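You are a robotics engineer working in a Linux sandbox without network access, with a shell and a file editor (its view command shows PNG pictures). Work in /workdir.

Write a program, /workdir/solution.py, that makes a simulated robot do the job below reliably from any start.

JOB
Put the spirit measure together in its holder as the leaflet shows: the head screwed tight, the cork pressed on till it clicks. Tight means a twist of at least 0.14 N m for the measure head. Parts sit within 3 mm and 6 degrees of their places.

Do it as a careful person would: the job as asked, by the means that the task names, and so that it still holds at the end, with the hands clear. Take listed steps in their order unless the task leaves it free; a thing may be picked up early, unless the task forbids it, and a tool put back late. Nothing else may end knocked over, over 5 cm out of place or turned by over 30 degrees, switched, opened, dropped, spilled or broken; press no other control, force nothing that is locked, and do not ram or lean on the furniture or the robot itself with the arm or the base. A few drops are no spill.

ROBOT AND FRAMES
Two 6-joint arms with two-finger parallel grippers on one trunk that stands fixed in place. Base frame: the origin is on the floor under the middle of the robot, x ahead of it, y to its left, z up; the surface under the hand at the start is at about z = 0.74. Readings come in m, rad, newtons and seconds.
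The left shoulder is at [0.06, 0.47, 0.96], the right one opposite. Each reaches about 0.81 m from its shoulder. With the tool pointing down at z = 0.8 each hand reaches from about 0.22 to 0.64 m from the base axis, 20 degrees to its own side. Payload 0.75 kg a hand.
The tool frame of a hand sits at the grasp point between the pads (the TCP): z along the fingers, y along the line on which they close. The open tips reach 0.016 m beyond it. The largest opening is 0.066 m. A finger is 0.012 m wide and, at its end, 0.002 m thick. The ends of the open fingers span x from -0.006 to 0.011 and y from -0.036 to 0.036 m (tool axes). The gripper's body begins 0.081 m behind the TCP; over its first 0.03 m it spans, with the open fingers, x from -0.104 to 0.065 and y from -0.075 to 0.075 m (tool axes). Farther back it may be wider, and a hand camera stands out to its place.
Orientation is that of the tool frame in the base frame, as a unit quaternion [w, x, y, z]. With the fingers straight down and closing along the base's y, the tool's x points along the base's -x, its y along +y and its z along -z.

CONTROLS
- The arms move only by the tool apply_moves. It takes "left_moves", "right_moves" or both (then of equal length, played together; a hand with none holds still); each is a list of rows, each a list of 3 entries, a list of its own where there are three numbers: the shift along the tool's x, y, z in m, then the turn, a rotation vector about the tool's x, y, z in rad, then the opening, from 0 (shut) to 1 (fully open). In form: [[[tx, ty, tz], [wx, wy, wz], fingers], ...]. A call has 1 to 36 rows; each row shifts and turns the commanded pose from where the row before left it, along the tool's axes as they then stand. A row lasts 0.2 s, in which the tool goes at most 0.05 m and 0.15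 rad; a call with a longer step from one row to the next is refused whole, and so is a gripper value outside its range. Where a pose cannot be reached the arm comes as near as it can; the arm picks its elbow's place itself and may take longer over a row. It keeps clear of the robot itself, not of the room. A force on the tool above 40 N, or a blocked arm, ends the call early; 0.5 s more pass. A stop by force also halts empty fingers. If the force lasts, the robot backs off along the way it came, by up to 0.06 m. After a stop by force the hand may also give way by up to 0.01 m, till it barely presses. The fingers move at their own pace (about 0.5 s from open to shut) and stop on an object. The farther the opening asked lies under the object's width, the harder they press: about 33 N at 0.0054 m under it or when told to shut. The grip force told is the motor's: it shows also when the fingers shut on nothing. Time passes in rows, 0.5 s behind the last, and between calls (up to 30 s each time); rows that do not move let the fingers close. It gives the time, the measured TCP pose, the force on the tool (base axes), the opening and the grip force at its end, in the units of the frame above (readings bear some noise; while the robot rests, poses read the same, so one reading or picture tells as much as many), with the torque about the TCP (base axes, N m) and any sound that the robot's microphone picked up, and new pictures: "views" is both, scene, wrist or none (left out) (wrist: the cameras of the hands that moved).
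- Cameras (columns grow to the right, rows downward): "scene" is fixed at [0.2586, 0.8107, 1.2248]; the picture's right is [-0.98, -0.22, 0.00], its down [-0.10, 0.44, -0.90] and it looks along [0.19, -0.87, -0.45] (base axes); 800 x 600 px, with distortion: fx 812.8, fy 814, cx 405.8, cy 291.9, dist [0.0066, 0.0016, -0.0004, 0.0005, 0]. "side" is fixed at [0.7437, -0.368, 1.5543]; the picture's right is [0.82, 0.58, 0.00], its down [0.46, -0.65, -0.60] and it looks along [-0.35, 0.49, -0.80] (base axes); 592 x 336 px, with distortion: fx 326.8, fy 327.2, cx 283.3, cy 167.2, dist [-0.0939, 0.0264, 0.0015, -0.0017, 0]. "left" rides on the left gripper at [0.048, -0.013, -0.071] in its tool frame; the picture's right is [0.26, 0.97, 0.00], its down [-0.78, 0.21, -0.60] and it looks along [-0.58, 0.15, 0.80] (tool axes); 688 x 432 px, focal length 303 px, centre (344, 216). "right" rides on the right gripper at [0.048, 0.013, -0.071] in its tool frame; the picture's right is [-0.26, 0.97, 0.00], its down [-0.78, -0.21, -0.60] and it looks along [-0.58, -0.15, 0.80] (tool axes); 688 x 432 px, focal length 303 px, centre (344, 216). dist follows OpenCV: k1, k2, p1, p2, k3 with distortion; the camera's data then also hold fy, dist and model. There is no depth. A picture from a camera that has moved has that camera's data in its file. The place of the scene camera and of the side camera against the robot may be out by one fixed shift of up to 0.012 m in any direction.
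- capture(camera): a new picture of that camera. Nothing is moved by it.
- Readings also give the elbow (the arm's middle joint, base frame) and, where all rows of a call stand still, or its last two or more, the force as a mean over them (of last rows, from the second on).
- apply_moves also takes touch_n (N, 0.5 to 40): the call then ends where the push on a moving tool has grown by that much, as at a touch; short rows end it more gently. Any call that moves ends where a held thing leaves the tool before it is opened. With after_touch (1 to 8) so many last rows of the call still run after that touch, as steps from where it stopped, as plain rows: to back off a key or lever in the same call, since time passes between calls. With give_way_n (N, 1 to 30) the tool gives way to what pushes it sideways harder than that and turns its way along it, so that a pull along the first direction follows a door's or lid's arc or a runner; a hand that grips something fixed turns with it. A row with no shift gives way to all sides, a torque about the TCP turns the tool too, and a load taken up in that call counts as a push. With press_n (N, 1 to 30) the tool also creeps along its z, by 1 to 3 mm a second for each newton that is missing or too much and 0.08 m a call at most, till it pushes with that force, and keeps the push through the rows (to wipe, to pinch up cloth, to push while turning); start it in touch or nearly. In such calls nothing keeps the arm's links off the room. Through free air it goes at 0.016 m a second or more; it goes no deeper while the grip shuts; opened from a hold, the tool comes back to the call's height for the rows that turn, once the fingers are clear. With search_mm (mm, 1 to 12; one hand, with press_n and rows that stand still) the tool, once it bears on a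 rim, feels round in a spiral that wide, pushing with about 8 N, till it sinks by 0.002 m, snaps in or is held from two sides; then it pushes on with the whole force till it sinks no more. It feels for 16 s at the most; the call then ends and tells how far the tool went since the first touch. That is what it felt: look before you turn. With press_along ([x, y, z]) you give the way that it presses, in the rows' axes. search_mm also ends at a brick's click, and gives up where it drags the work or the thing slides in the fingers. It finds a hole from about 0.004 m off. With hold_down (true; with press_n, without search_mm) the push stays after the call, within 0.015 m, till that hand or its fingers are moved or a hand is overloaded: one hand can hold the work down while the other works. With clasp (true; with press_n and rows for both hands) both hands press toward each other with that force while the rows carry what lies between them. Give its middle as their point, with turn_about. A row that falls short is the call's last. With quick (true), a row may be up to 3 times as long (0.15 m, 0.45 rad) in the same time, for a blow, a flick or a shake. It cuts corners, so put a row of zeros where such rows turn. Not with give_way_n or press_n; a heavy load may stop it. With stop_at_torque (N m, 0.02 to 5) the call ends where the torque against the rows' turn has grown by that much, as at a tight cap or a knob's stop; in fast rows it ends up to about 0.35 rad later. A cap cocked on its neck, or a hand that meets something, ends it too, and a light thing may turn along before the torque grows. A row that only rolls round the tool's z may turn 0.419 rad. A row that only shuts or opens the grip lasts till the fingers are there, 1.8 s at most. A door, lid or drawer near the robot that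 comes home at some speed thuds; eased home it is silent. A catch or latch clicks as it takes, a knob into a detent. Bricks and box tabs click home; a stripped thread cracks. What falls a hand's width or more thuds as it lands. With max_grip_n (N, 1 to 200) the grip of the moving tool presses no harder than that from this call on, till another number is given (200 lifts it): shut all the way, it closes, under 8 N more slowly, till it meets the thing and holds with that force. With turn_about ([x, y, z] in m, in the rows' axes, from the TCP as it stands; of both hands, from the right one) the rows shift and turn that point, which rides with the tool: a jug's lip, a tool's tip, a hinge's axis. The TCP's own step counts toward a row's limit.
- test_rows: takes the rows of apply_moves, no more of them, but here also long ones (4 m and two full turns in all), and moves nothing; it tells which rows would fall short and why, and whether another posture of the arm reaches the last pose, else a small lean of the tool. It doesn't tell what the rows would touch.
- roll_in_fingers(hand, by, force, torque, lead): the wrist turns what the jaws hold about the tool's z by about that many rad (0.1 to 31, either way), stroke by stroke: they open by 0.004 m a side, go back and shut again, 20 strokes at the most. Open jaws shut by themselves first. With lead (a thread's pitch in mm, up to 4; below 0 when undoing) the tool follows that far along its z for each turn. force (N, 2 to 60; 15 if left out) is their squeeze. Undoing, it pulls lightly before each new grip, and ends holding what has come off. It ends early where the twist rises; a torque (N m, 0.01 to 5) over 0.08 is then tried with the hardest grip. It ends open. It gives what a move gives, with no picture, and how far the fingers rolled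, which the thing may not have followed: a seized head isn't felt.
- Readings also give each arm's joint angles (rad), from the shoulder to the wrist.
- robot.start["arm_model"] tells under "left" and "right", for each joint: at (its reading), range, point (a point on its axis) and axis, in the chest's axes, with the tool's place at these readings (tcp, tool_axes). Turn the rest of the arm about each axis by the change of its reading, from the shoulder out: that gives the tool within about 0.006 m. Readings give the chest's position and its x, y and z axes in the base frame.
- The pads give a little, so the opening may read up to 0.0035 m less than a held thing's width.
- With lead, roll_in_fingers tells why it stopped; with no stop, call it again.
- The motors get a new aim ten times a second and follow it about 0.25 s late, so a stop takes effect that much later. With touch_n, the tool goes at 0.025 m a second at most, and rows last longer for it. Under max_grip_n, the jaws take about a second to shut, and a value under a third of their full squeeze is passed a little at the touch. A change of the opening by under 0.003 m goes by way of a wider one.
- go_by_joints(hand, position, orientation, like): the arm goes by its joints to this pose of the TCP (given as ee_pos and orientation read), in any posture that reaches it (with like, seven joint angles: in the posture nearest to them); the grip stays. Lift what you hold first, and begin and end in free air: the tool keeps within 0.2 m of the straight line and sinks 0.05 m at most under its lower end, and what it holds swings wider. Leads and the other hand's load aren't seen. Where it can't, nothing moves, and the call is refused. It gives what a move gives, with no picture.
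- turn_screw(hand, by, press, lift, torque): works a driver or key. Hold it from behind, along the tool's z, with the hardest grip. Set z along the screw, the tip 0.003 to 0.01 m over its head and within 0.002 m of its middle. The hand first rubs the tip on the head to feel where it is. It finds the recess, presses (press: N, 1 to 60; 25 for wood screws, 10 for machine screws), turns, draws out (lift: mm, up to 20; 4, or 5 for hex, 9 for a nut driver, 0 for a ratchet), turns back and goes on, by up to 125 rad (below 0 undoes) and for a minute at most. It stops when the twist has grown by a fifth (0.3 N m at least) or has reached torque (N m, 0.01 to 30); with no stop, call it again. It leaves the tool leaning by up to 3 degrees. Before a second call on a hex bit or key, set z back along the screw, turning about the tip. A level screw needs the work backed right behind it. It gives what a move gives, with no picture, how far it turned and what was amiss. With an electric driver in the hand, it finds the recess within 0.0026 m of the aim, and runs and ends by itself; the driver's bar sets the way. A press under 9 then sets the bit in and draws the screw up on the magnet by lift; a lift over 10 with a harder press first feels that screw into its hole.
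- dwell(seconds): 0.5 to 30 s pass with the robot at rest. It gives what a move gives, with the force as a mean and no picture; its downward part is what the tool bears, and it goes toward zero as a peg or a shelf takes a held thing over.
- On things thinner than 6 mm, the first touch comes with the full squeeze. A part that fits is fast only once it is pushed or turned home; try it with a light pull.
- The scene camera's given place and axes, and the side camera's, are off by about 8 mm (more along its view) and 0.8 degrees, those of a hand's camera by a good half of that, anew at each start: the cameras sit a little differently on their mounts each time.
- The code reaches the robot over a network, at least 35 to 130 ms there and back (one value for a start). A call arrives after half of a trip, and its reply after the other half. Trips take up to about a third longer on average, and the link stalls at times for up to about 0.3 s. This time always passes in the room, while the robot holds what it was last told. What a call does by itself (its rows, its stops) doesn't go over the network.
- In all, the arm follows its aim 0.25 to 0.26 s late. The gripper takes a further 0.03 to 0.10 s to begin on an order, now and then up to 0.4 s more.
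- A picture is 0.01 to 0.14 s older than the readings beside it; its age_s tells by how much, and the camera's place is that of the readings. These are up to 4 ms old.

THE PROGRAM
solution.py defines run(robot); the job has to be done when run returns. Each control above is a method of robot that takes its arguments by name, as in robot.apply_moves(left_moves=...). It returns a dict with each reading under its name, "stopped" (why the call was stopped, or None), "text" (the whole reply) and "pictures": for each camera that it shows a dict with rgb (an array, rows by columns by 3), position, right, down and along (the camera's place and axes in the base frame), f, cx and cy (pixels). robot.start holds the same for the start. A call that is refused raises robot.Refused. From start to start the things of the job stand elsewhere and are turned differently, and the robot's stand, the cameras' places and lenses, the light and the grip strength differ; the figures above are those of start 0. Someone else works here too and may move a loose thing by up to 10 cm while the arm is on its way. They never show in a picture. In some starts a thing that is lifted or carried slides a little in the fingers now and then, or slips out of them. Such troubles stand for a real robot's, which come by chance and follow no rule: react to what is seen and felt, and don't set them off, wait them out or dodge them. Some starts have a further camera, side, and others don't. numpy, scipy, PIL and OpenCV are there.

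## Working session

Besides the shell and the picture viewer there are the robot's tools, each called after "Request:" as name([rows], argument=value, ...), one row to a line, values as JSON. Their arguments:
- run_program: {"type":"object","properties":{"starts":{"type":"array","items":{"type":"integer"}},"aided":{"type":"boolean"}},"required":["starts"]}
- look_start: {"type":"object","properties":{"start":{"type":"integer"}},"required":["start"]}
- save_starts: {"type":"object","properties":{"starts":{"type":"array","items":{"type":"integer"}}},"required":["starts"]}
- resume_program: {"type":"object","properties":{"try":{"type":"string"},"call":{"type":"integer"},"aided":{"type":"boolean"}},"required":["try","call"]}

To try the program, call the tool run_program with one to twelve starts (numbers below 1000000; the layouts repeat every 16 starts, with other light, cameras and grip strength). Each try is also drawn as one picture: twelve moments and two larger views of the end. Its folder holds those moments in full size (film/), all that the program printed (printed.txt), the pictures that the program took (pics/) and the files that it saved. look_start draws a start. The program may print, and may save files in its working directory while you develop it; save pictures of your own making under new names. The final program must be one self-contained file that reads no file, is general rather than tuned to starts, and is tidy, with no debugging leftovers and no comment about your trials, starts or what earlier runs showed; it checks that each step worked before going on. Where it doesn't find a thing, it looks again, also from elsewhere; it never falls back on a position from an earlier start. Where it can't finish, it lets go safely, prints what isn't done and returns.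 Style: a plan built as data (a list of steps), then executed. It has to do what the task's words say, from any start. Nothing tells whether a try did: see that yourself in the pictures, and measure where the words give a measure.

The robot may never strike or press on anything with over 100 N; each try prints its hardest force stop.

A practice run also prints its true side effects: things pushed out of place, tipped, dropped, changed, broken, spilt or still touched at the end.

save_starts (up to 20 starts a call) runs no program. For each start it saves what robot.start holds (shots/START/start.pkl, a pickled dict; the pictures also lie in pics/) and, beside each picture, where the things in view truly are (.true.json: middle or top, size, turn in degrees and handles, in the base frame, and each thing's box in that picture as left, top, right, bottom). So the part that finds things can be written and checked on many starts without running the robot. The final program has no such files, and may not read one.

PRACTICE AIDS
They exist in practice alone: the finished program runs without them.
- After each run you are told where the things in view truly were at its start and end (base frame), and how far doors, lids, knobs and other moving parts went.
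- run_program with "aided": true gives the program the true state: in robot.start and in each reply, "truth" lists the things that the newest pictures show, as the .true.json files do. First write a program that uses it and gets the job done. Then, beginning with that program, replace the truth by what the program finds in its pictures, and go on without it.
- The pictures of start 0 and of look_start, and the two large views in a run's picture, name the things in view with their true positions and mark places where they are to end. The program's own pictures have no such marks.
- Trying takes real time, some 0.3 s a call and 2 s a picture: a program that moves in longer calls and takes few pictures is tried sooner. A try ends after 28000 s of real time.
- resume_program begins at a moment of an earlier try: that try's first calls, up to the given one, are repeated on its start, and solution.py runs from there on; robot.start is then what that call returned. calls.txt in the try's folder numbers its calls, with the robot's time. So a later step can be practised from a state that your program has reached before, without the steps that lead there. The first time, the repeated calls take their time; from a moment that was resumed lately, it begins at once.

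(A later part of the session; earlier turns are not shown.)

```bash
cd /workdir; cat src/85_*
```

```text
# ---------------------------------------------------------------- taking and putting

# Where to try after meeting a rim: millimetres along and across the fingers, and the turn in radians.
TRIES = [(0, 0, 0), (0, 0, 0), (1, 0, 0.04), (-1, 0, -0.04), (0, 0.7, -0.04), (0, -0.7, 0.04), (0, 0, 0)]


def off_table(cell, arm, tool):
    """A pose of the tool, raised if need be so that the finger tips just clear the table."""
    return shifted(tool, UP * max(0, TABLE + 0.5 * MM - cell.hand_points(arm, tool)[:, 2].min()))


def take(cell, part, choice):
    """Go up to a part along the fingers, grip it and lift it."""
    arm, name, pads = choice.arm, part.name, pad_point(part)
    cell.park(arm.partner)
    cell.travel(arm, arm.joints_for(backed(cell.places[name] @ choice.grasp, BACK_OFF)), jaws_for(part))
    sight_up(cell, arm, name)
    arm.follow([arm.joints_for(backed(cell.places[name] @ choice.grasp, back)) for back in (0.056, 0.042, 0.03)])
    sight_up(cell, arm, name)
    tool = off_table(cell, arm, cell.places[name] @ choice.grasp)
    arm.creep(apply(tool, pads), pads, tool[:3, 2], 0.9 * MM)
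    arrived = norm(apply(arm.tool, pads) - apply(tool, pads)) < 0.003
    if arrived:
        held = inverse(arm.tool) @ cell.places[name]
        arm.grip(0, part.squeeze)
    log("  grip", name, arrived, arm.width, arm.reply[arm.side + "_grip_force"])  #D
    if not arrived or abs(arm.width - part.width * MM) > 0.003:
        withdraw(arm, part)
        raise Lost(name, cell.places[name][:3, 3])
    arm.load, arm.load_width = name, arm.width
    arm.held = shifted(held, [0, -apply(held, UP * part.grip * MM)[1], 0])
    del cell.places[name]
    arm.slide(arm.tool[:3, 3] + UP * 0.035, TCP)


def withdraw(arm, part):
    """Open the hand and draw it back along the fingers."""
    arm.release(jaws_for(part))
    arm.slide(backed(arm.tool, BACK_OFF)[:3, 3], TCP, 0.012)


def square_tools(cell, arm, part):
    """The tool's poses that have the held part square on its seat, the nearest first."""
    seat = seat_of(cell, part)
    seen = seat[:3, :3].T @ (arm.tool @ arm.held)[:3, :3]
    now = np.arctan2(seen[1, 0] - seen[0, 1], seen[0, 0] + seen[1, 1])
    turns = np.pi * (round(now / np.pi) + np.arange(2)) if part.name == "body" else now + HEADINGS
    return [seat @ pose(about_z(turn)) @ inverse(arm.held) for turn in turns]


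def square_tool(cell, arm, part, stay):
    """The one of those poses that suits the arm; it would rather stay as it is."""
    tools, rise = square_tools(cell, arm, part), (part.clear - part.release) * MM + HOVER
    costs = np.array([strain(cell, arm, part, shifted(tool, UP * part.release * MM), rise, cell.built + ["table"], 0.6)
                      for tool in tools]) + stay * (np.arange(len(tools)) > 0)
    if not np.isfinite(costs.min()):
        raise BadGrip(f"the {part.name} sits badly in the hand")
    return tools[costs.argmin()]


def height_of(cell, arm, part):
    """How far the held part is above its seat."""
    return (arm.tool @ arm.held - seat_of(cell, part))[2, 3]


def lift_to(cell, arm, part, height):
    """Raise the held part straight up to a height over its seat."""
    for _ in range(12):
        rest = height - height_of(cell, arm, part)
        if rest < 0.002:
            return
        arm.slide(apply(arm.tool, arm.held[:3, 3]) + UP * min(rest, 0.012), arm.held[:3, 3], 0.004)


def carry(cell, arm, part, stay):
    """Bring the held part to hang clear over its seat, and the other hand to watch it."""
    tool = shifted(square_tool(cell, arm, part, stay), UP * (part.clear * MM + HOVER))
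    cell.travel(arm, arm.joints_for(tool))
    watch(cell, arm, part.name, tool @ arm.held)
    measure_load(cell, arm)


def line_up(cell, arm, part, height, turn):
    """Hold the part square over its seat, at some height and with a slight turn."""
    for k in range(6):
        tool = turned(square_tool(cell, arm, part, 2.0), UP * turn, seat_of(cell, part)[:3, 3])
        tool = shifted(tool, UP * height)
        distance, angle = apart(arm.tool, tool)
        askew = rotation_vector(tool[:3, :3] @ arm.tool[:3, :3].T)
        if distance < 0.005 and abs(askew[2]) < 0.01 and norm(askew[:2]) < 0.025:
            break
        if angle > 0.4:
            lift_to(cell, arm, part, part.clear * MM + HOVER)
            carry(cell, arm, part, 2.0)
        else:
            arm.follow([arm.joints_for(between(arm.tool, tool, share)) for share in (0.5, 1)])
            if angle > 0.06:
                measure_load(cell, arm, 0.004, 0.12, 0.6)
    log("  line_up", k, askew.round(3), "tilt", round(np.arccos(-arm.tool[2, 2]), 2))  #D


def hover(cell, arm, part, centre, height, turn, within):
    """Hold the part square, but for a slight turn, with its lower end at some height right over a centre."""
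    tool = turned(square_tools(cell, arm, part)[0], UP * turn)
    arm.land(shifted(tool, centre + UP * height - (tool @ arm.held)[:3, 3]), arm.held[:3, 3], within)


def let_down(cell, arm, part, centre):
    """Lower the held part over a centre, until it is where it is let go or bears on something with a few newtons."""
    slack, waited = arm.aim[2, 3] - height_of(cell, arm, part), 0
    trace = []  #D
    for _ in range(50):
        height, miss = height_of(cell, arm, part), (centre - apply(arm.tool, arm.held[:3, 3])) * (1, 1, 0)
        spare = 0.009 - (slack + height - arm.aim[2, 3])
        trace.append(np.r_[-miss[:2], height, slack + height - arm.aim[2, 3]] * 1e3)  #D
        waited = waited + 1 if spare < MM else 0
        if height < (part.release + 1.5) * MM or waited > 4:
            break
        miss *= max(0, 1 - 0.7 * MM / (norm(miss) + 1e-9))
        if waited and height > (part.mouth - 3) * MM:
            miss += about_z(1.6 * waited)[:, 0] * 1.2 * MM
        arm.send([shifted(arm.aim, 0.7 * miss - UP * np.clip(spare, 0, 2 * MM))], free=False)
    log("  down", len(trace), " ".join("%.1f,%.1f,%.0f,%.0f" % tuple(t) for t in trace[::len(trace) // 9 + 1] + trace[-1:]))  #D


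def is_in(cell, arm, part):
    """Whether the held part is seen to have gone past the rim, and not to have given way in the fingers."""
    depth, lean = (8, 0.3) if part.name == "seal" else (3, 0.15)
    if height_of(cell, arm, part) > (part.mouth - depth - 1) * MM:
        return False
    shown = measure_load(cell, arm, 0.006, 0.3, 0.3) or part.name == "spring"
    return shown and height_of(cell, arm, part) < (part.mouth - depth) * MM and lean_of(arm.tool @ arm.held) < lean


def insert(cell, arm, part):
    """Put the held part in, down to where it is let go. Where it meets the rim, lift it and try a little to the side."""
    seat, near, blocked = seat_of(cell, part)[:3, 3], (part.mouth + 10) * MM, 0
    arm.allowance = UP * 3 * MM
    for attempt, (along, across, turn) in enumerate(TRIES):
        height, turn = near if attempt and not blocked else part.clear * MM + HOVER, turn * (part.name == "body")
        line_up(cell, arm, part, height, turn)
        centre = seat + (along * np.cross(arm.tool[:3, 1], UP) + across * arm.tool[:3, 1]) * MM
        if height_of(cell, arm, part) < near + 0.004 or arm.creep(centre + UP * near, arm.held[:3, 3], -UP, 2 * MM):
            hover(cell, arm, part, centre, (part.mouth + 7) * MM, turn, 1.2 * MM)
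            measure_load(cell, arm, 0.004, 0.12, 0.6)
            hover(cell, arm, part, centre, (part.mouth + 4.5) * MM, turn, 0.45 * MM)
            let_down(cell, arm, part, centre)
            done = is_in(cell, arm, part)
            log("  in", done, np.round((arm.tool @ arm.held - seat_of(cell, part))[:3, 3] * 1e3, 1), "axis", (arm.tool @ arm.held)[:2, 2].round(2), "t", arm.reply["time"])  #D
            if done:
                return
        else:
            blocked += 1
        lift_to(cell, arm, part, max(near, height_of(cell, arm, part) + 0.005))
        measure_load(cell, arm, trust=0.6)
        if blocked > 1:
            break
    raise BadGrip(f"the {part.name} does not go in")


def put_down(cell, arm):
    """Stand the held part on a free place of the table, or lay it there if the hand cannot hold it upright."""
    part, here = PARTS[arm.load], arm.tool[:3, 3]
    spots = [standing(*spot) for spot in lattice(np.arange(0.32, 0.58, 0.04), span(0.32, 0.04))]
    spots.sort(key=lambda spot: 0.1 * norm(spot[:3, 3] - here) - min(0.08, cell.distance(spot[None, :3, 3] + UP * 0.02, ["table"])))
    for held in (arm.held, inverse(grasp_of(part, 0, 0.3))):
        tools = [spot @ pose(about_z(turn)) @ inverse(held) for spot in spots[:12] for turn in HEADINGS[::2]]
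        costs = [strain(cell, arm, part, tool, 0.03, ["table"], 0.6) for tool in tools]
        if min(costs) < np.inf:
            break
    tool = tools[np.argmin(costs)]
    lowest = min(apply(tool @ arm.held, cloud)[:, 2].min() for cloud in SHAPES[part.name].clouds)
    tool = off_table(cell, arm, shifted(tool, UP * max(0, TABLE - lowest)))
    cell.travel(arm, arm.joints_for(shifted(tool, UP * 0.035)))
    arm.follow([arm.joints_for(shifted(tool, UP * height)) for height in (0.025, 0.015)])
    arm.creep(apply(tool, arm.held[:3, 3]) - UP * 1.5 * MM, arm.held[:3, 3], -UP, 0.002)
    place = arm.tool @ arm.held
    log("PUT DOWN", part.name, place[:3, 3], place[:2, 2])  #D
    cell.places[part.name] = standing(*place[:2, 3], bearing(place[:3, 0]))
    withdraw(arm, part)


def persist(cell, attempt, failure):
    """Repeat an attempt until it succeeds, looking for any part that gets lost on the way."""
    for _ in range(5):
        try:
            if attempt():
                return
        except Lost as lost:
            log("LOST", lost.name)  #D
            recover(cell, lost.name, lost.near)
    raise Trouble(failure)


def set_aside(cell, part):
    """Move a part to a free place."""
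    choice = choose(cell, part, None)
    if not choice:
        raise Lost(part.name, cell.places[part.name][:3, 3])
    take(cell, part, choice)
    put_down(cell, choice.arm)


def clear_holder(cell):
    """Set aside whatever stands too near the holder."""
    def attempt():
        for part in PARTS.values():
            if part.name != "body" and hemmed_in(cell, part):
                set_aside(cell, part)
        return True

    persist(cell, attempt, "the holder cannot be cleared")


def is_seated(cell, part, frame):
    off = (frame - seat_of(cell, part))[:3, 3]
    return norm(off[:2]) < 0.004 and off[2] < part.proud * MM and lean_of(frame) < 0.2


def bring(cell, part):
    """Take a part from where it is and put it in, down to where it is let go. Gives the arm, or None if it isn't there yet."""
    choice = choose(cell, part, seat_of(cell, part))
    if not choice:
        set_aside(cell, part)
        return None
    arm = choice.arm
    log("FIT", part.name, arm.side, round(choice.cost, 2), "tilt", round(np.arccos(-choice.grasp[2, 2]), 2), "t", arm.reply["time"])  #D
    take(cell, part, choice)
    try:
        if over_holder(cell, arm.tool @ arm.held):
            lift_to(cell, arm, part, part.clear * MM + HOVER)
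        carry(cell, arm, part, 0.0)
        insert(cell, arm, part)
    except BadGrip as trouble:
        log("BAD GRIP", trouble)  #D
        lift_to(cell, arm, part, part.clear * MM + HOVER)
        put_down(cell, arm)
        return None
    except Lost:
        log("SLIPPED")  #D
        if not over_holder(cell, arm.tool @ arm.held):
            raise
    return arm


def let_go(cell, arm, part):
    """Let go of a part at the assembly, and see where it comes to rest. True if it sits in its place."""
    seat, cell.places[part.name] = seat_of(cell, part), arm.tool @ arm.held
    flipped = seat[:3, 0] @ cell.places[part.name][:3, 0] < 0
    sunk = part.name == "spring" and height_of(cell, arm, part) < (part.mouth - 2) * MM
    withdraw(arm, part)
    frame = measure_seated(cell, part)
    for _ in range(2):
        if frame is None and not sunk:
            watch(cell, arm, part.name, shifted(seat, UP * 0.01))
            frame = measure_seated(cell, part)
    log("SEATED", None if frame is None else (np.round((frame - seat)[:3, 3] * 1e3, 1), round(lean_of(frame), 2)))  #D
    if frame is not None and not is_seated(cell, part, frame):
        cell.places[part.name] = frame
        return False
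    if frame is None and part.name != "spring":
        raise Lost(part.name, seat[:3, 3])
    if frame is None and not sunk and find_again(cell, part.name, seat[:3, 3]):
        return False
    cell.places[part.name] = seat @ pose(about_z(np.pi * flipped))
    return True


def fit_part(cell, part):
    """Put a part in its place, over again until it is seen to sit there; the spring sinks out of sight."""
    def attempt():
        arm = bring(cell, part)
        return arm is not None and let_go(cell, arm, part)

    persist(cell, attempt, f"the {part.name} does not stay in its place")
    cell.built.append(part.name)
```

```bash
cd /workdir; cat src/20_* src/95_*
```

```text
# ---------------------------------------------------------------- the arms

UPPER_ARM = np.array([0.05955, 0.0, 0.3])
FOREARM = 0.3
HAND = 0.1997
OPENING = 0.066
RUN_IN = 0.01
LOWEST = np.array([-2.0, -1.2, 0.62, -2.3, 0.3, -2.8])
HIGHEST = np.array([2.0, 1.14, 2.7, 2.3, 2.05, 2.8])
BACKLASH = np.array([2.5, 17.0, 6.5, 2.5, 4.0, 2.5]) * 1e-3
DROOP = np.array([0.0, -16.0, -4.0, 0.0, -4.0, 0.0]) * 1e-3
WIND_BACK = np.array([6.0, 28.0, 14.0, 12.0, 12.0, 12.0]) * 1e-3
STIFFNESS = np.array([43.0, 265.0, 227.0, 10.4, 37.0, 10.4])


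def links(q):
    """The elbow, the wrist and the tool's pose, from the shoulder, at the joint angles q."""
    upper = about_z(q[0]) @ about_y(q[1])
    fore = upper @ about_y(q[2])
    hand = fore @ about_z(q[3]) @ about_y(q[4]) @ about_z(q[5])
    elbow = upper @ UPPER_ARM
    wrist = elbow + fore[:, 2] * FOREARM
    return elbow, wrist, pose(hand, wrist + hand[:, 2] * HAND)


def forward(q):
    return links(q)[2]


def backward(tool):
    """The joint angles for a tool pose given from the shoulder; out of reach the elbow is straight."""
    wrist = tool[:3, 3] - tool[:3, 2] * HAND
    upper, crook = norm(UPPER_ARM), np.arctan2(UPPER_ARM[0], UPPER_ARM[2])
    bend = np.arccos(np.clip((wrist @ wrist - upper ** 2 - FOREARM ** 2) / (2 * upper * FOREARM), -1, 1))
    lean = np.arctan2(norm(wrist[:2]), wrist[2]) - np.arctan2(FOREARM * np.sin(bend), upper + FOREARM * np.cos(bend))
    hand = (about_z(bearing(wrist)) @ about_y(lean + bend)).T @ tool[:3, :3]
    return np.array([bearing(wrist), lean - crook, bend + crook, bearing(hand[:, 2]),
                     np.arccos(np.clip(hand[2, 2], -1, 1)), np.arctan2(hand[2, 1], -hand[2, 0])])


def leeway(q):
    """How far, in radians, the joints are inside their comfortable range."""
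    return float(min((q - LOWEST).min(), (HIGHEST - q).min()))


class Arm:
    """One arm: where its hand truly is, and moves that make up for the friction in its joints.

    `errors` holds the joints' offsets, the misplacement of the arm's foot and that of its camera.
    `load` names the part in the hand, and `held` is its pose in the tool's frame.
    """

    def __init__(self, robot, side):
        self.robot, self.side = robot, side
        self.shoulder = np.add(robot.start["chest position"], robot.start["arm_model"][side]["point"][1])
        self.errors = np.zeros(18)
        self.partner = self.view = self.load = self.load_width = self.held = None
        self.heard, self.allowance = "", np.zeros(3)
        self.read(robot.start)
        self.aim = forward(self.q + DROOP)
        self.jaws = min(self.width, OPENING)
        self.mount = inverse(shifted(self.reading, self.shoulder)) @ camera_pose(robot.start["pictures"][side])

    def read(self, reply):
        self.reply = reply
        self.heard += str(reply.get("heard", ""))
        angles = np.delete(reply[self.side + "_joint angles"], 2) * ([-1, 1, 1, -1, 1, -1] if self.side == "left" else 1)
        self.reading = pose(forward(angles)[:3, :3], reply[self.side + "_ee_pos"] - self.shoulder)
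        self.q = backward(self.reading)
        self.width = reply[self.side + "_grip_width"]

    def tool_at(self, q, errors=None):
        errors = self.errors if errors is None else errors
        return shifted(twist(errors[6:12]) @ forward(q + errors[:6]), self.shoulder)

    def camera_in_tool(self, errors=None):
        return self.mount @ twist((self.errors if errors is None else errors)[12:])

    def camera_at(self, q, errors=None):
        return self.tool_at(q, errors) @ self.camera_in_tool(errors)

    def joints_for(self, tool):
        return backward(inverse(twist(self.errors[6:12])) @ shifted(tool, -self.shoulder)) - self.errors[:6]

    @property
    def tool(self):
        return self.tool_at(self.q)

    @property
    def force(self):
        return np.array(self.reply[self.side + "_contact_force"])

    @property
    def lead(self):
        """How far each joint's command is ahead of it; the joint sticks until that exceeds its backlash."""
        return backward(self.aim) - DROOP - self.q

    def send(self, aims, jaws=None, free=True, **options):
        """Play commanded poses. In free air, what the joints then did tells where the command truly is."""
        self.jaws = self.jaws if jaws is None else float(np.clip(jaws, 0, OPENING))
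        rows, before = [], self.q
        for aim in aims:
            start = self.aim
            distance, angle = apart(start, aim)
            count = int(max(distance / 0.045, angle / 0.14)) + 1
            for k in range(1, count + 1):
                goal = aim if k == count else between(start, aim, k / count)
                step = inverse(self.aim) @ goal
                step = np.round(np.r_[step[:3, 3], rotation_vector(step[:3, :3])], 4)
                rows.append([step[:3].tolist(), step[3:].tolist(), self.jaws / OPENING])
                self.aim = self.aim @ twist(step)
        for k in range(0, len(rows), 36):
            self.read(self.robot.apply_moves(**{self.side + "_moves": rows[k:k + 36]}, **options))
            self.partner.read(self.reply)
            stopped = self.reply["stopped"] or "out of reach" in self.reply["text"]
            if stopped:
                log("STOP", self.side, self.reply["stopped"], [l for l in self.reply["text"].split("\n") if "reach" in l])  #D
                self.aim = forward(self.q + DROOP)
            if self.load:
                self.check_load(stopped)
            if stopped:
                return False
        if free:
            lead, moved = self.lead, self.q - before
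            trust = np.clip(moved * np.sign(lead) / 0.02, 0, 1)
            lead = np.clip(lead + trust * (np.sign(lead) * BACKLASH - lead), -BACKLASH, BACKLASH)
            self.aim = forward(self.q + DROOP + lead)
        return True

    def check_load(self, wait):
        if wait:
            self.read(self.robot.dwell(seconds=1.0))
        if self.width < self.load_width - 0.004:
            name, self.load = self.load, None
            raise Lost(name, self.tool[:3, 3])

    def follow(self, path, **options):
        """Go through joint angles, leading each joint by its friction."""
        aims, q, lead = [], self.q, self.lead
        for goal in path:
            lead = np.where(np.abs(goal - q) > 5e-4, np.sign(goal - q) * BACKLASH, lead)
            aims.append(forward(goal + DROOP + lead))
            q = goal
        return self.send(aims + aims[-1:], **options)

    def slide(self, goal, point, step=0.006, **options):
        """Take a point of the tool straight to a goal. The command only shifts, as that moves the hand most evenly."""
        start, aim, q, aims = apply(self.tool, point), self.aim, self.q, []
        offset = q + np.clip(self.lead, -BACKLASH, BACKLASH) - backward(aim)
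        count = int(norm(goal - start) / step) + 1
        for k in range(count):
            for _ in range(40):
                command = backward(aim) + offset
                rest = np.clip(q, command - BACKLASH, command + BACKLASH)
                miss = start + (goal - start) * (k + 1) / count - apply(self.tool_at(rest), point)
                if norm(miss) < 0.1 * MM:
                    break
                aim = shifted(aim, 0.8 * miss)
            if norm(miss) > 0.003:
                raise Trouble(f"the {self.side} arm does not reach that far")
            aims.append(aim)
            q = rest
        return self.send(aims, **options)

    def creep(self, goal, point, way, within):
        """Bring a point of the tool to a goal in free air, along a way in ever shorter steps, correcting across it."""
        owed = 0.0
        for attempt in range(14):
            here = apply(self.tool, point)
            gap = (goal - here) @ way
            across = goal - here - way * gap
            if abs(gap) < 1.5 * MM and norm(across) < within * (1 + attempt / 14):
                return True
            ahead = min(gap * (0.6 if gap > 0.006 else 0.4), 0.025)
            if owed > 0.014 or not self.slide(here + 0.75 * across + way * ahead, point):
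                log("  creep blocked", round(gap * 1e3, 1))  #D
                break
            gone = (apply(self.tool, point) - here) @ way
            owed = 0.0 if gone > 0.4 * ahead else owed + ahead - gone
        return False

    def land(self, tool, point, within):
        """Come down onto a pose in free air, over again with a corrected aim until a point of the tool is in place.

        The joints are wound back each time, so that they come to rest ready to go on straight down.
        """
        end, top = self.joints_for(tool), self.joints_for(shifted(tool, UP * RUN_IN))
        way = np.sign(end - top)
        last = forward(end + DROOP + way * BACKLASH)
        aims = [forward(top + DROOP - way * WIND_BACK)] * 2 + [shifted(last, UP * RUN_IN * k / 4) for k in range(4, -1, -1)]
        trace = []  #D
        for attempt in range(8):
            if not self.send([shifted(aim, self.allowance) for aim in aims], free=False):
                break
            miss = apply(tool, point) - apply(self.tool, point)
            trace.append("%.1f,%.1f,%.1f" % tuple(-miss * 1e3))  #D
            if norm(miss[:2]) < within * (1 + attempt / 10) and abs(miss[2]) < 1.5 * MM:
                break
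            self.allowance = np.clip(self.allowance + miss * (0.9 if norm(miss) > 2 * MM else 0.7), -0.01, 0.01)
        log("  land", " ".join(trace), "rot", (rotation_vector(self.tool[:3, :3] @ tool[:3, :3].T) * 1e3).round())  #D

    def pushing(self, aim, point, force):
        """A commanded pose, changed so that a point of the tool pushes with some more force."""
        return forward(backward(aim) + force @ slopes_of(lambda q: apply(forward(q), point), self.q) / STIFFNESS)

    def grip(self, jaws, force=200):
        self.send([self.aim] * 3, jaws=jaws, free=False, max_grip_n=force)

    def release(self, jaws):
        """Open the hand, and stop pushing."""
        self.load, slack = None, forward(self.q + DROOP + np.clip(self.lead, -BACKLASH, BACKLASH))
        self.send([between(self.aim, slack, 0.5), slack, slack], jaws=jaws, free=False, max_grip_n=200)
# ---------------------------------------------------------------- the job

BODY = Part("body", 78, 4, 17.1, 200, "holder", 8, 0, 11, 14, 4)
SPRING = Part("spring", 16.5, 11, 10.5, 20, "body", 46, 40, 48, 48, 20)
PLUNGER = Part("plunger", 38, 9, 10.6, 200, "body", 55, 14, 27, 39, 5)
SEAL = Part("seal", 2.5, 12.5, 40.5, 3, "body", 46, 30, 48, 55, 38)
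CHAMBER = Part("chamber", 26, 6, 40.5, 20, "body", 50.5, -0.5, 5, 50, 3.5)
HEAD = Part("head", 15, 6, 49.8, 200, "body", 85, 0, 9, 16, 4.5)
CORK = Part("cork", 13, 10, 23, 200, "head", 26, 3, 25, 25, 3)
PARTS = {part.name: part for part in (BODY, SPRING, PLUNGER, SEAL, CHAMBER, HEAD, CORK)}

PLAN = [
    ("find the holder and the parts", survey),
    ("clear the holder", clear_holder),
    ("stand the body in the holder", fit_part, BODY),
    ("drop the spring in", fit_part, SPRING),
    ("put the plunger in", fit_part, PLUNGER),
    ("lay the seal in", fit_part, SEAL),
    ("put the chamber on", fit_part, CHAMBER),
    ("put the head on", fit_part, HEAD),
    ("screw the head tight", screw_tight, HEAD),
    ("press the cork on", press_on, CORK),
]


def leave(cell):
    """Put down what a hand still holds, and take both hands clear."""
    for arm in cell.arms:
        try:
            if arm.load:
                if over_holder(cell, arm.tool @ arm.held):
                    lift_to(cell, arm, PARTS[arm.load], PARTS[arm.load].clear * MM + HOVER)
                put_down(cell, arm)
            elif arm.jaws == 0:
                withdraw(arm, HEAD)
            cell.park(arm)
        except Exception as trouble:
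            log(traceback.format_exc())  #D
            print(f"The {arm.side} hand stays where it is: {trouble}.")


def run(robot):
    cell = Cell(robot)
    cell = begin(robot)  #D
    for number, (_, action, *arguments) in enumerate(PLAN):
        if checkpoint(cell, number): continue  #D
        try:
            action(cell, *arguments)
        except Exception as trouble:
            log(traceback.format_exc())  #D
            print(f"Stopped: {trouble}. Not done: {'; '.join(step[0] for step in PLAN[number:])}.")
            break
    else:
        print("The measure is put together.")
        checkpoint(cell, len(PLAN)); probe(cell)  #D
    leave(cell)
    print("t", cell.arms[0].reply["time"], "cpu", round(time.process_time()))  #D
```

```bash
cd /workdir; cat src/00_* src/82_* src/80_*
```

```text
"""Assemble the spirit measure in its holder.

The arms first calibrate themselves on the holder, which is screwed to the table.
Every part is found, gripped, lined up and checked by fitting its outline to pictures.
Lengths are in metres, except in the tables of shapes, which are in millimetres.
"""
import copy
import functools
import itertools
from dataclasses import dataclass

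import cv2
import numpy as np
from scipy.optimize import least_squares
from scipy.spatial import cKDTree

MM = 1e-3
TABLE = 0.74
SIDES = ("left", "right")
UP = np.array([0.0, 0.0, 1.0])
TCP = np.zeros(3)


class Trouble(Exception):
    """A step did not work out."""


class BadGrip(Trouble):
    """A part cannot be put in as the hand holds it."""


class Lost(Trouble):
    """A part is not where it should be; `near` is where it was last."""

    def __init__(self, name, near):
        super().__init__(f"the {name} is not where it should be")
        self.name, self.near = name, near
# ---------------------------------------------------------------- watching the work

NUDGE = [0.001] * 3 + [0.004] * 3
SWAY = [0.0005, 0.0005, 0.0002, 0.004, 0.004, 0.004]
SHOWN = 0.3
CLOSE_UP = {"spring": "coil"}
SPIN = {"spring": 0.3, "body": 0.04}
PHASES = {"body": (0, -0.1, 0.1, -0.2, 0.2, -0.3, 0.3), "spring": (0, 2.1, 4.2)}
SIZE_DOUBT = 0.02
HANGING = {"seal": (0.25, 0.5, 0.75, 1.0), "spring": (0.25,), "chamber": (0.12,), "body": (0.12,)}


def turned(frame, turn, centre=None):
    """A pose turned by a rotation vector in the room's axes, about a point or else about its own origin."""
    centre = frame[:3, 3] if centre is None else centre
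    return pose(rotation(turn) @ frame[:3, :3], centre + rotation(turn) @ (frame[:3, 3] - centre))


def lean_of(frame):
    return float(np.arccos(np.clip(frame[2, 2], -1, 1)))


def sight_up(cell, arm, name):
    """Correct a loose part's place by a picture from the hand that is about to take it."""
    picture, frame = cell.picture(arm.side), cell.places[name]
    keep("sight_up", cell, name=name, pictures=[picture])  #D
    turns = span(0.15, 0.05) if lean_of(frame) > 1.2 else [0]
    frames = [turned(frame, UP * turn) for turn in turns]

    def fitted(start):
        def moved(x):
            return shifted(turned(start, UP * x[3]), x[:3])

        x, _, tally = fit(lambda x: [sight_of(picture, name, moved(x), cell.places)],
                          [0.002, 0.002, 0.0007, 0.05 if len(turns) > 1 else 1e-4], [5, 4, 3, 2])
        return share(tally) * min(1, 0.5 + np.mean(tint_match(name, moved(x), np.zeros((1, 3)), picture))), moved(x)

    starts = [max(sweep(name, frames, within, 0.001, [picture], 2.0, cell.places), key=lambda pair: pair[0])[1]
              for within in (0, 0.002, 0.005, 0.012)]
    score, place = max(map(fitted, starts), key=lambda pair: pair[0])
    log("  sight", name, round(score, 2), np.round((place - frame)[:3, 3] * 1e3, 1))  #D
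    if score < SHOWN:
        raise Lost(name, frame[:3, 3])
    cell.places[name] = place


def lined_up(picture, anchors, others):
    """The picture, with its camera shifted so that the anchors show where they are known to be."""
    shifts = lattice(span(0.003, 0.0005), span(0.003, 0.0005), [0])
    agreement = np.zeros(len(shifts))
    for name, frame in anchors.items():
        sight = sight_of(picture, name, frame, others).trace()
        agreement += sight.match(shifts, 1.5)[0] if len(sight.points) else 0
    best = shifts[np.argmax(agreement * (1 - 0.1 * (shifts ** 2).sum(1) / 0.003 ** 2))]
    return picture.moved(picture.pose @ pose(None, -best))


def steadied(pictures, built, solid):
    """The pictures, with their cameras so placed that the assembly shows where it is known to be.

    Each camera may be slightly off, and the body may have moved in the holder, which counts as a move of them all.
    """
    anchors = {name: frame for name, frame in built.items() if name in ("holder", "body", "head")}
    pictures = [lined_up(picture, anchors, solid) for picture in pictures]
    foot = built.get("body", built["holder"])

    def views(x, swayed):
        sway = foot @ twist(x[:6] * swayed) @ inverse(foot)
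        return [picture.moved(sway @ shifted(turned(picture.pose, nudge[3:], foot[:3, 3] + UP * 0.07), nudge[:3]))
                for picture, nudge in zip(pictures, x[6:].reshape(-1, 6))]

    def sights(x):
        return [sight_of(view, name, frame, solid) for name, frame in anchors.items() for view in views(x, name != "holder")]

    x, _, tally = fit(sights, SWAY + NUDGE * len(pictures), [4, 3, 2, 2])
    keep("anchors", None, sights=sights(x))  #D
    log("  anchors", " ".join("%d/%d" % tuple(t) for t in tally), end="")  #D
    return views(x, True)


def observe(cell, name, guesses, shifts, pictures):
    """The pose of a part at the assembly, and how well it shows; it is near one of some guesses, likeliest the first."""
    keep("observe", cell, name=name, guesses=guesses, shifts=shifts, pictures=pictures)  #D
    built = {other: cell.places[other] for other in cell.built if other != name}
    solid = {other: frame for other, frame in built.items() if other != "spring"}
    pictures = steadied(pictures, built, {**solid, name: guesses[0]})
    shape = CLOSE_UP.get(name, name)

    def oddness(frame, shift):
        lean = np.arccos(min(1, frame[:3, 2] @ guesses[0][:3, 2]))
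        spin = abs(rotation_vector(guesses[0][:3, :3].T @ frame[:3, :3])[2]) * (name == "body")
        return 8 * np.minimum(np.linalg.norm(shift, axis=-1), 0.008) + 0.15 * min(0.4, lean) + 0.15 * spin

    def fitted(start):
        def frame_at(x):
            return shifted(turned(start, start[:3, :3] @ x[3:6], middle(name, start)), x[:3])

        def sights(x):
            frame = frame_at(x)
            return [sight_of(view, shape, shifted(frame, (middle(name, start) - view.pose[:3, 3]) * nearer), solid)
                    for view, nearer in zip(pictures, x[6:])]

        sigma = [0.002] * 3 + [0.03, 0.03, SPIN.get(name, 1e-4)] + [SIZE_DOUBT] * len(pictures)
        x, _, tally = fit(sights, sigma, [3, 2, 2, 2] if shape == name else [2, 1.5, 1.5])
        weights = np.minimum(tally[:, 1], 40) + 1e-9
        score = weights @ [share(one) for one in tally] / weights.sum()
        return score - oddness(frame_at(x), frame_at(x)[:3, 3] - guesses[0][:3, 3]), score, frame_at(x), tally, sights(x), x

    scores = np.array([scan(shape, guess, shifts, pictures, 1.5, solid) - oddness(guess, shifts) for guess in guesses])
    order = np.unravel_index(np.argsort(-scores, None)[:300], scores.shape)
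    starts = peaks([(scores[i, j], shifted(guesses[i], shifts[j])) for i, j in zip(*order)], 4, 0.002)
    _, score, frame, tally, sights, x = max(map(fitted, starts + guesses[:1]), key=lambda result: result[0])
    keep("overlay", cell, name=name, sights=sights)  #D
    log(" |", name, round(score, 2), " ".join("%d/%d" % tuple(t) for t in tally), "moved", np.round((frame - guesses[0])[:3, 3] * 1e3, 1), "axis", frame[:2, 2].round(2), "size", (x[6:] * 100).round(1))  #D
    return frame, score


def watch(cell, arm, name, frame):
    """Take the other hand to where its camera sees a part from the side, across this hand's line of sight."""
    observer, target = arm.partner, frame[:3, 3] + frame[:3, 2] * HEIGHT[name] / 4
    across = unit(np.cross(target - arm.camera_at(arm.q)[:3, 3], UP))

    def promise(q):
        ray = target - observer.camera_at(q)[:3, 3]
        return (across @ unit(ray * (1, 1, 0.5))) ** 4 / (ray @ ray)

    def worth(q):
        view = copy.copy(observer.view)
        view.cover, view.postures = view.cover.copy(), {arm: (arm.q, arm.width), observer: (q, OPENING)}
        view.update()
        built = {other: cell.places[other] for other in cell.built}
        sights = [sight_of(view, other, place, {**built, name: frame}).trace()
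                  for other, place in ((name, frame), (PARTS[name].base, built[PARTS[name].base]))]
        return promise(q) * np.prod([np.sqrt(np.abs(sight.normals[:, 0]).sum() + 1) for sight in sights])

    options = sorted(cell.viewpoints(observer, target, (0.16, 0.33), 600, (0.3, 1.3)), key=promise)[-25:]
    if not options:
        raise Trouble(f"the {observer.side} hand cannot watch the {name}")
    cell.travel(observer, max(options, key=worth), OPENING)
    log("  watch", len(options), np.round(observer.camera_at(observer.q)[:3, 3] - target, 2), "own", np.round(arm.camera_at(arm.q)[:3, 3] - target, 2))  #D


def phases(name, frames):
    """Guesses for a part's pose, each at the turns about its axis that would show."""
    return [frame @ pose(about_z(turn)) for frame in frames for turn in PHASES.get(name, [0])]


def measure_load(cell, arm, slid=0.008, leant=0.3, trust=1.0):
    """See how the part sits in the hand, at the assembly; it may have slid and leant that far.

    A small change, which may be noise, is taken over only as far as it is trusted.
    """
    pictures = [cell.picture(side) for side in (arm.side, arm.partner.side)]
    tool, name = arm.tool_at(pictures[0].q), arm.load
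    before, pads = tool @ arm.held, apply(tool, pad_point(PARTS[name]))
    guesses = [turned(before, tool[:3, 1] * lean, pads) for lean in sorted(span(leant, 0.06), key=abs)]
    shifts = lattice(span(slid, 0.001), span(0.002, 0.001), span(slid, 0.001)) @ tool[:3, :3].T
    frame, score = observe(cell, name, phases(name, guesses), shifts, pictures)
    audit(cell, name, frame, cell.robot.last)  #D
    if score > SHOWN:
        same = apart(before, frame)[0] < 0.0025 and before[:3, 2] @ frame[:3, 2] > np.cos(0.07)
        arm.held = inverse(tool) @ (between(before, frame, trust) if same else frame)
    return score > SHOWN


def measure_seated(cell, part):
    """See how a part that was let go sits in the assembly, or hangs on its rim; None if it doesn't show there."""
    seat, pictures = seat_of(cell, part), [cell.picture(side) for side in SIDES]
    square = pose(cell.places[part.name][:3, :3] if part.name == "body" else seat[:3, :3], seat[:3, 3])
    heights = np.arange(34 if part.name == "spring" else -10, part.mouth + 3) * MM
    results = [observe(cell, part.name, phases(part.name, [square]), lattice(span(0.002, 0.001), span(0.002, 0.001), heights), pictures)]
    if part.name in HANGING and (results[0][1] < 0.45 or part.name == "seal"):
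        top = shifted(seat, UP * (part.mouth - 2) * MM)
        guesses = [turned(top, about_z(way)[:, 0] * lean) for lean in HANGING[part.name] for way in HEADINGS[::2]]
        results.append(observe(cell, part.name, [top] + guesses, lattice(*[span(0.006, 0.0012)] * 3), pictures))
    frame, score = max(results, key=lambda result: result[1])
    audit(cell, part.name, frame, cell.robot.last)  #D
    return frame if score > (SURE if part.name == "spring" else SHOWN) else None
# ---------------------------------------------------------------- choosing grips

@dataclass(frozen=True)
class Part:
    """How a part is held and put in; in millimetres and newtons, and heights are those of its lower end."""
    name: str
    grip: float      # how far up the part the fingers take it
    depth: float     # how far beyond the TCP they touch it
    width: float     # what the jaws then read
    squeeze: float
    base: str        # what it goes on
    seat: float      # where it ends, above that base
    release: float   # above the seat: where it is let go,
    mouth: float     # where the fit gets close,
    clear: float     # where it is clear of everything,
    proud: float     # and how high it may be seen to stand when it is in


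PAD = 3.0
TILTS = np.arange(0.1, 1.25, 0.125)
HEADINGS = np.arange(36) * np.pi / 18
HOVER = 0.010
BACK_OFF = 0.07


@dataclass
class Choice:
    """An arm, and its tool's pose in the part's frame."""
    cost: float
    arm: Arm
    grasp: np.ndarray


def pad_point(part):
    return np.array([PAD, 0, part.depth]) * MM


def grasp_of(part, heading, tilt):
    turn = pointing(heading, tilt)
    return pose(turn, UP * part.grip * MM - turn @ pad_point(part))


def jaws_for(part):
    return min(OPENING, (part.width + 22) * MM)


def backed(tool, by):
    return shifted(tool, -by * tool[:3, 2])


def strain(cell, arm, part, tool, rise, ignore, caution=1.0):
    """The cost of working at a tool pose that is left upward and backward; the finger ends may near what is ignored."""
    poses = [tool, shifted(tool, UP * rise), backed(tool, BACK_OFF)]
    slack = min(leeway(arm.joints_for(one)) for one in poses)
    if slack < 0.2 * caution - 0.18:
        return np.inf
    cloud = hand_cloud(arm.side, round(jaws_for(part) / MM))
    ends = cloud[:, 2] > -0.012
    room = cell.distance(apply(tool, cloud[ends]), ignore) + 0.004
    room = min(room, apply(tool, cloud[ends])[:, 2].min() - TABLE + 0.008)
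    for one in (tool, shifted(tool, UP * 0.03), backed(tool, 0.035), backed(tool, BACK_OFF)):
        room = min(room, cell.distance(apply(one, cloud[~ends]), [part.name]))
    if room < 0.006 * caution:
        return np.inf
    askew = wrap(bearing(-tool[:3, 0] + tool[:3, 2]) - bearing(tool[:3, 3] - arm.shoulder))
    return np.exp(-slack / 0.1) + 2 * np.exp(-room / 0.008) + 0.05 * askew ** 2 + 2 * tool[2, 1] ** 2


def over_holder(cell, frame):
    return norm((frame - cell.places["holder"])[:2, 3]) < 0.045


def best_choice(cell, part, seat, caution):
    """The best way to take a part from where it is to a seat, or without one just to lift it; None if there is no way."""
    place, best = cell.places[part.name], None
    under = [part.name, "table"] + ["board"] * (part.name == "seal") + cell.built * over_holder(cell, place)
    release = shifted(place, UP * 0.02) if seat is None else shifted(seat, UP * part.release * MM)
    rise = 0.0 if seat is None else (part.clear - part.release) * MM + HOVER + 0.005
    for arm, tilt in [(arm, tilt) for arm in cell.arms for tilt in TILTS]:
        headings = HEADINGS if place[2, 2] > 0.45 else [bearing(place[2, :3]) + np.pi]
        grasps = [grasp_of(part, heading, tilt) for heading in headings]
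        taking = np.array([strain(cell, arm, part, place @ grasp, 0.04, under, caution) for grasp in grasps])
        if taking.min() < np.inf:
            putting = np.array([strain(cell, arm, part, release @ grasp_of(part, heading, tilt), rise,
                                       cell.built + [part.name, "table"], caution) for heading in HEADINGS])
            costs = taking[:, None] + putting + 0.5 * (tilt - 0.3) ** 2
            if part.name == "body" and seat is not None:
                costs[np.abs(wrap(HEADINGS - np.array(headings)[:, None], np.pi)) > 0.09] = np.inf
            if costs.min() < (best.cost if best else np.inf):
                best = Choice(costs.min(), arm, grasps[costs.min(1).argmin()])
    return best


def choose(cell, part, seat):
    """The best choice there is, if need be with less room to spare."""
    for caution in (1.0, 0.6, 0.3):
        choice = best_choice(cell, part, seat, caution)
        if choice:
            return choice
    return None


def hemmed_in(cell, part):
    """Whether a part stands in the holder's way, or will be hard to get at once the parts before it are in."""
    if norm((cell.places[part.name] - cell.places["holder"])[:2, 3]) > 0.12:
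        return False
    later = copy.copy(cell)
    later.places, later.built = dict(cell.places), list(cell.built)
    for earlier in itertools.takewhile(lambda other: other is not part, PARTS.values()):
        later.places[earlier.name] = seat_of(later, earlier)
        later.built.append(earlier.name)
    return over_holder(cell, cell.places[part.name]) or not best_choice(later, part, seat_of(later, part), 1.0)


def seat_of(cell, part):
    return cell.places[part.base] @ pose(None, UP * part.seat * MM)
```

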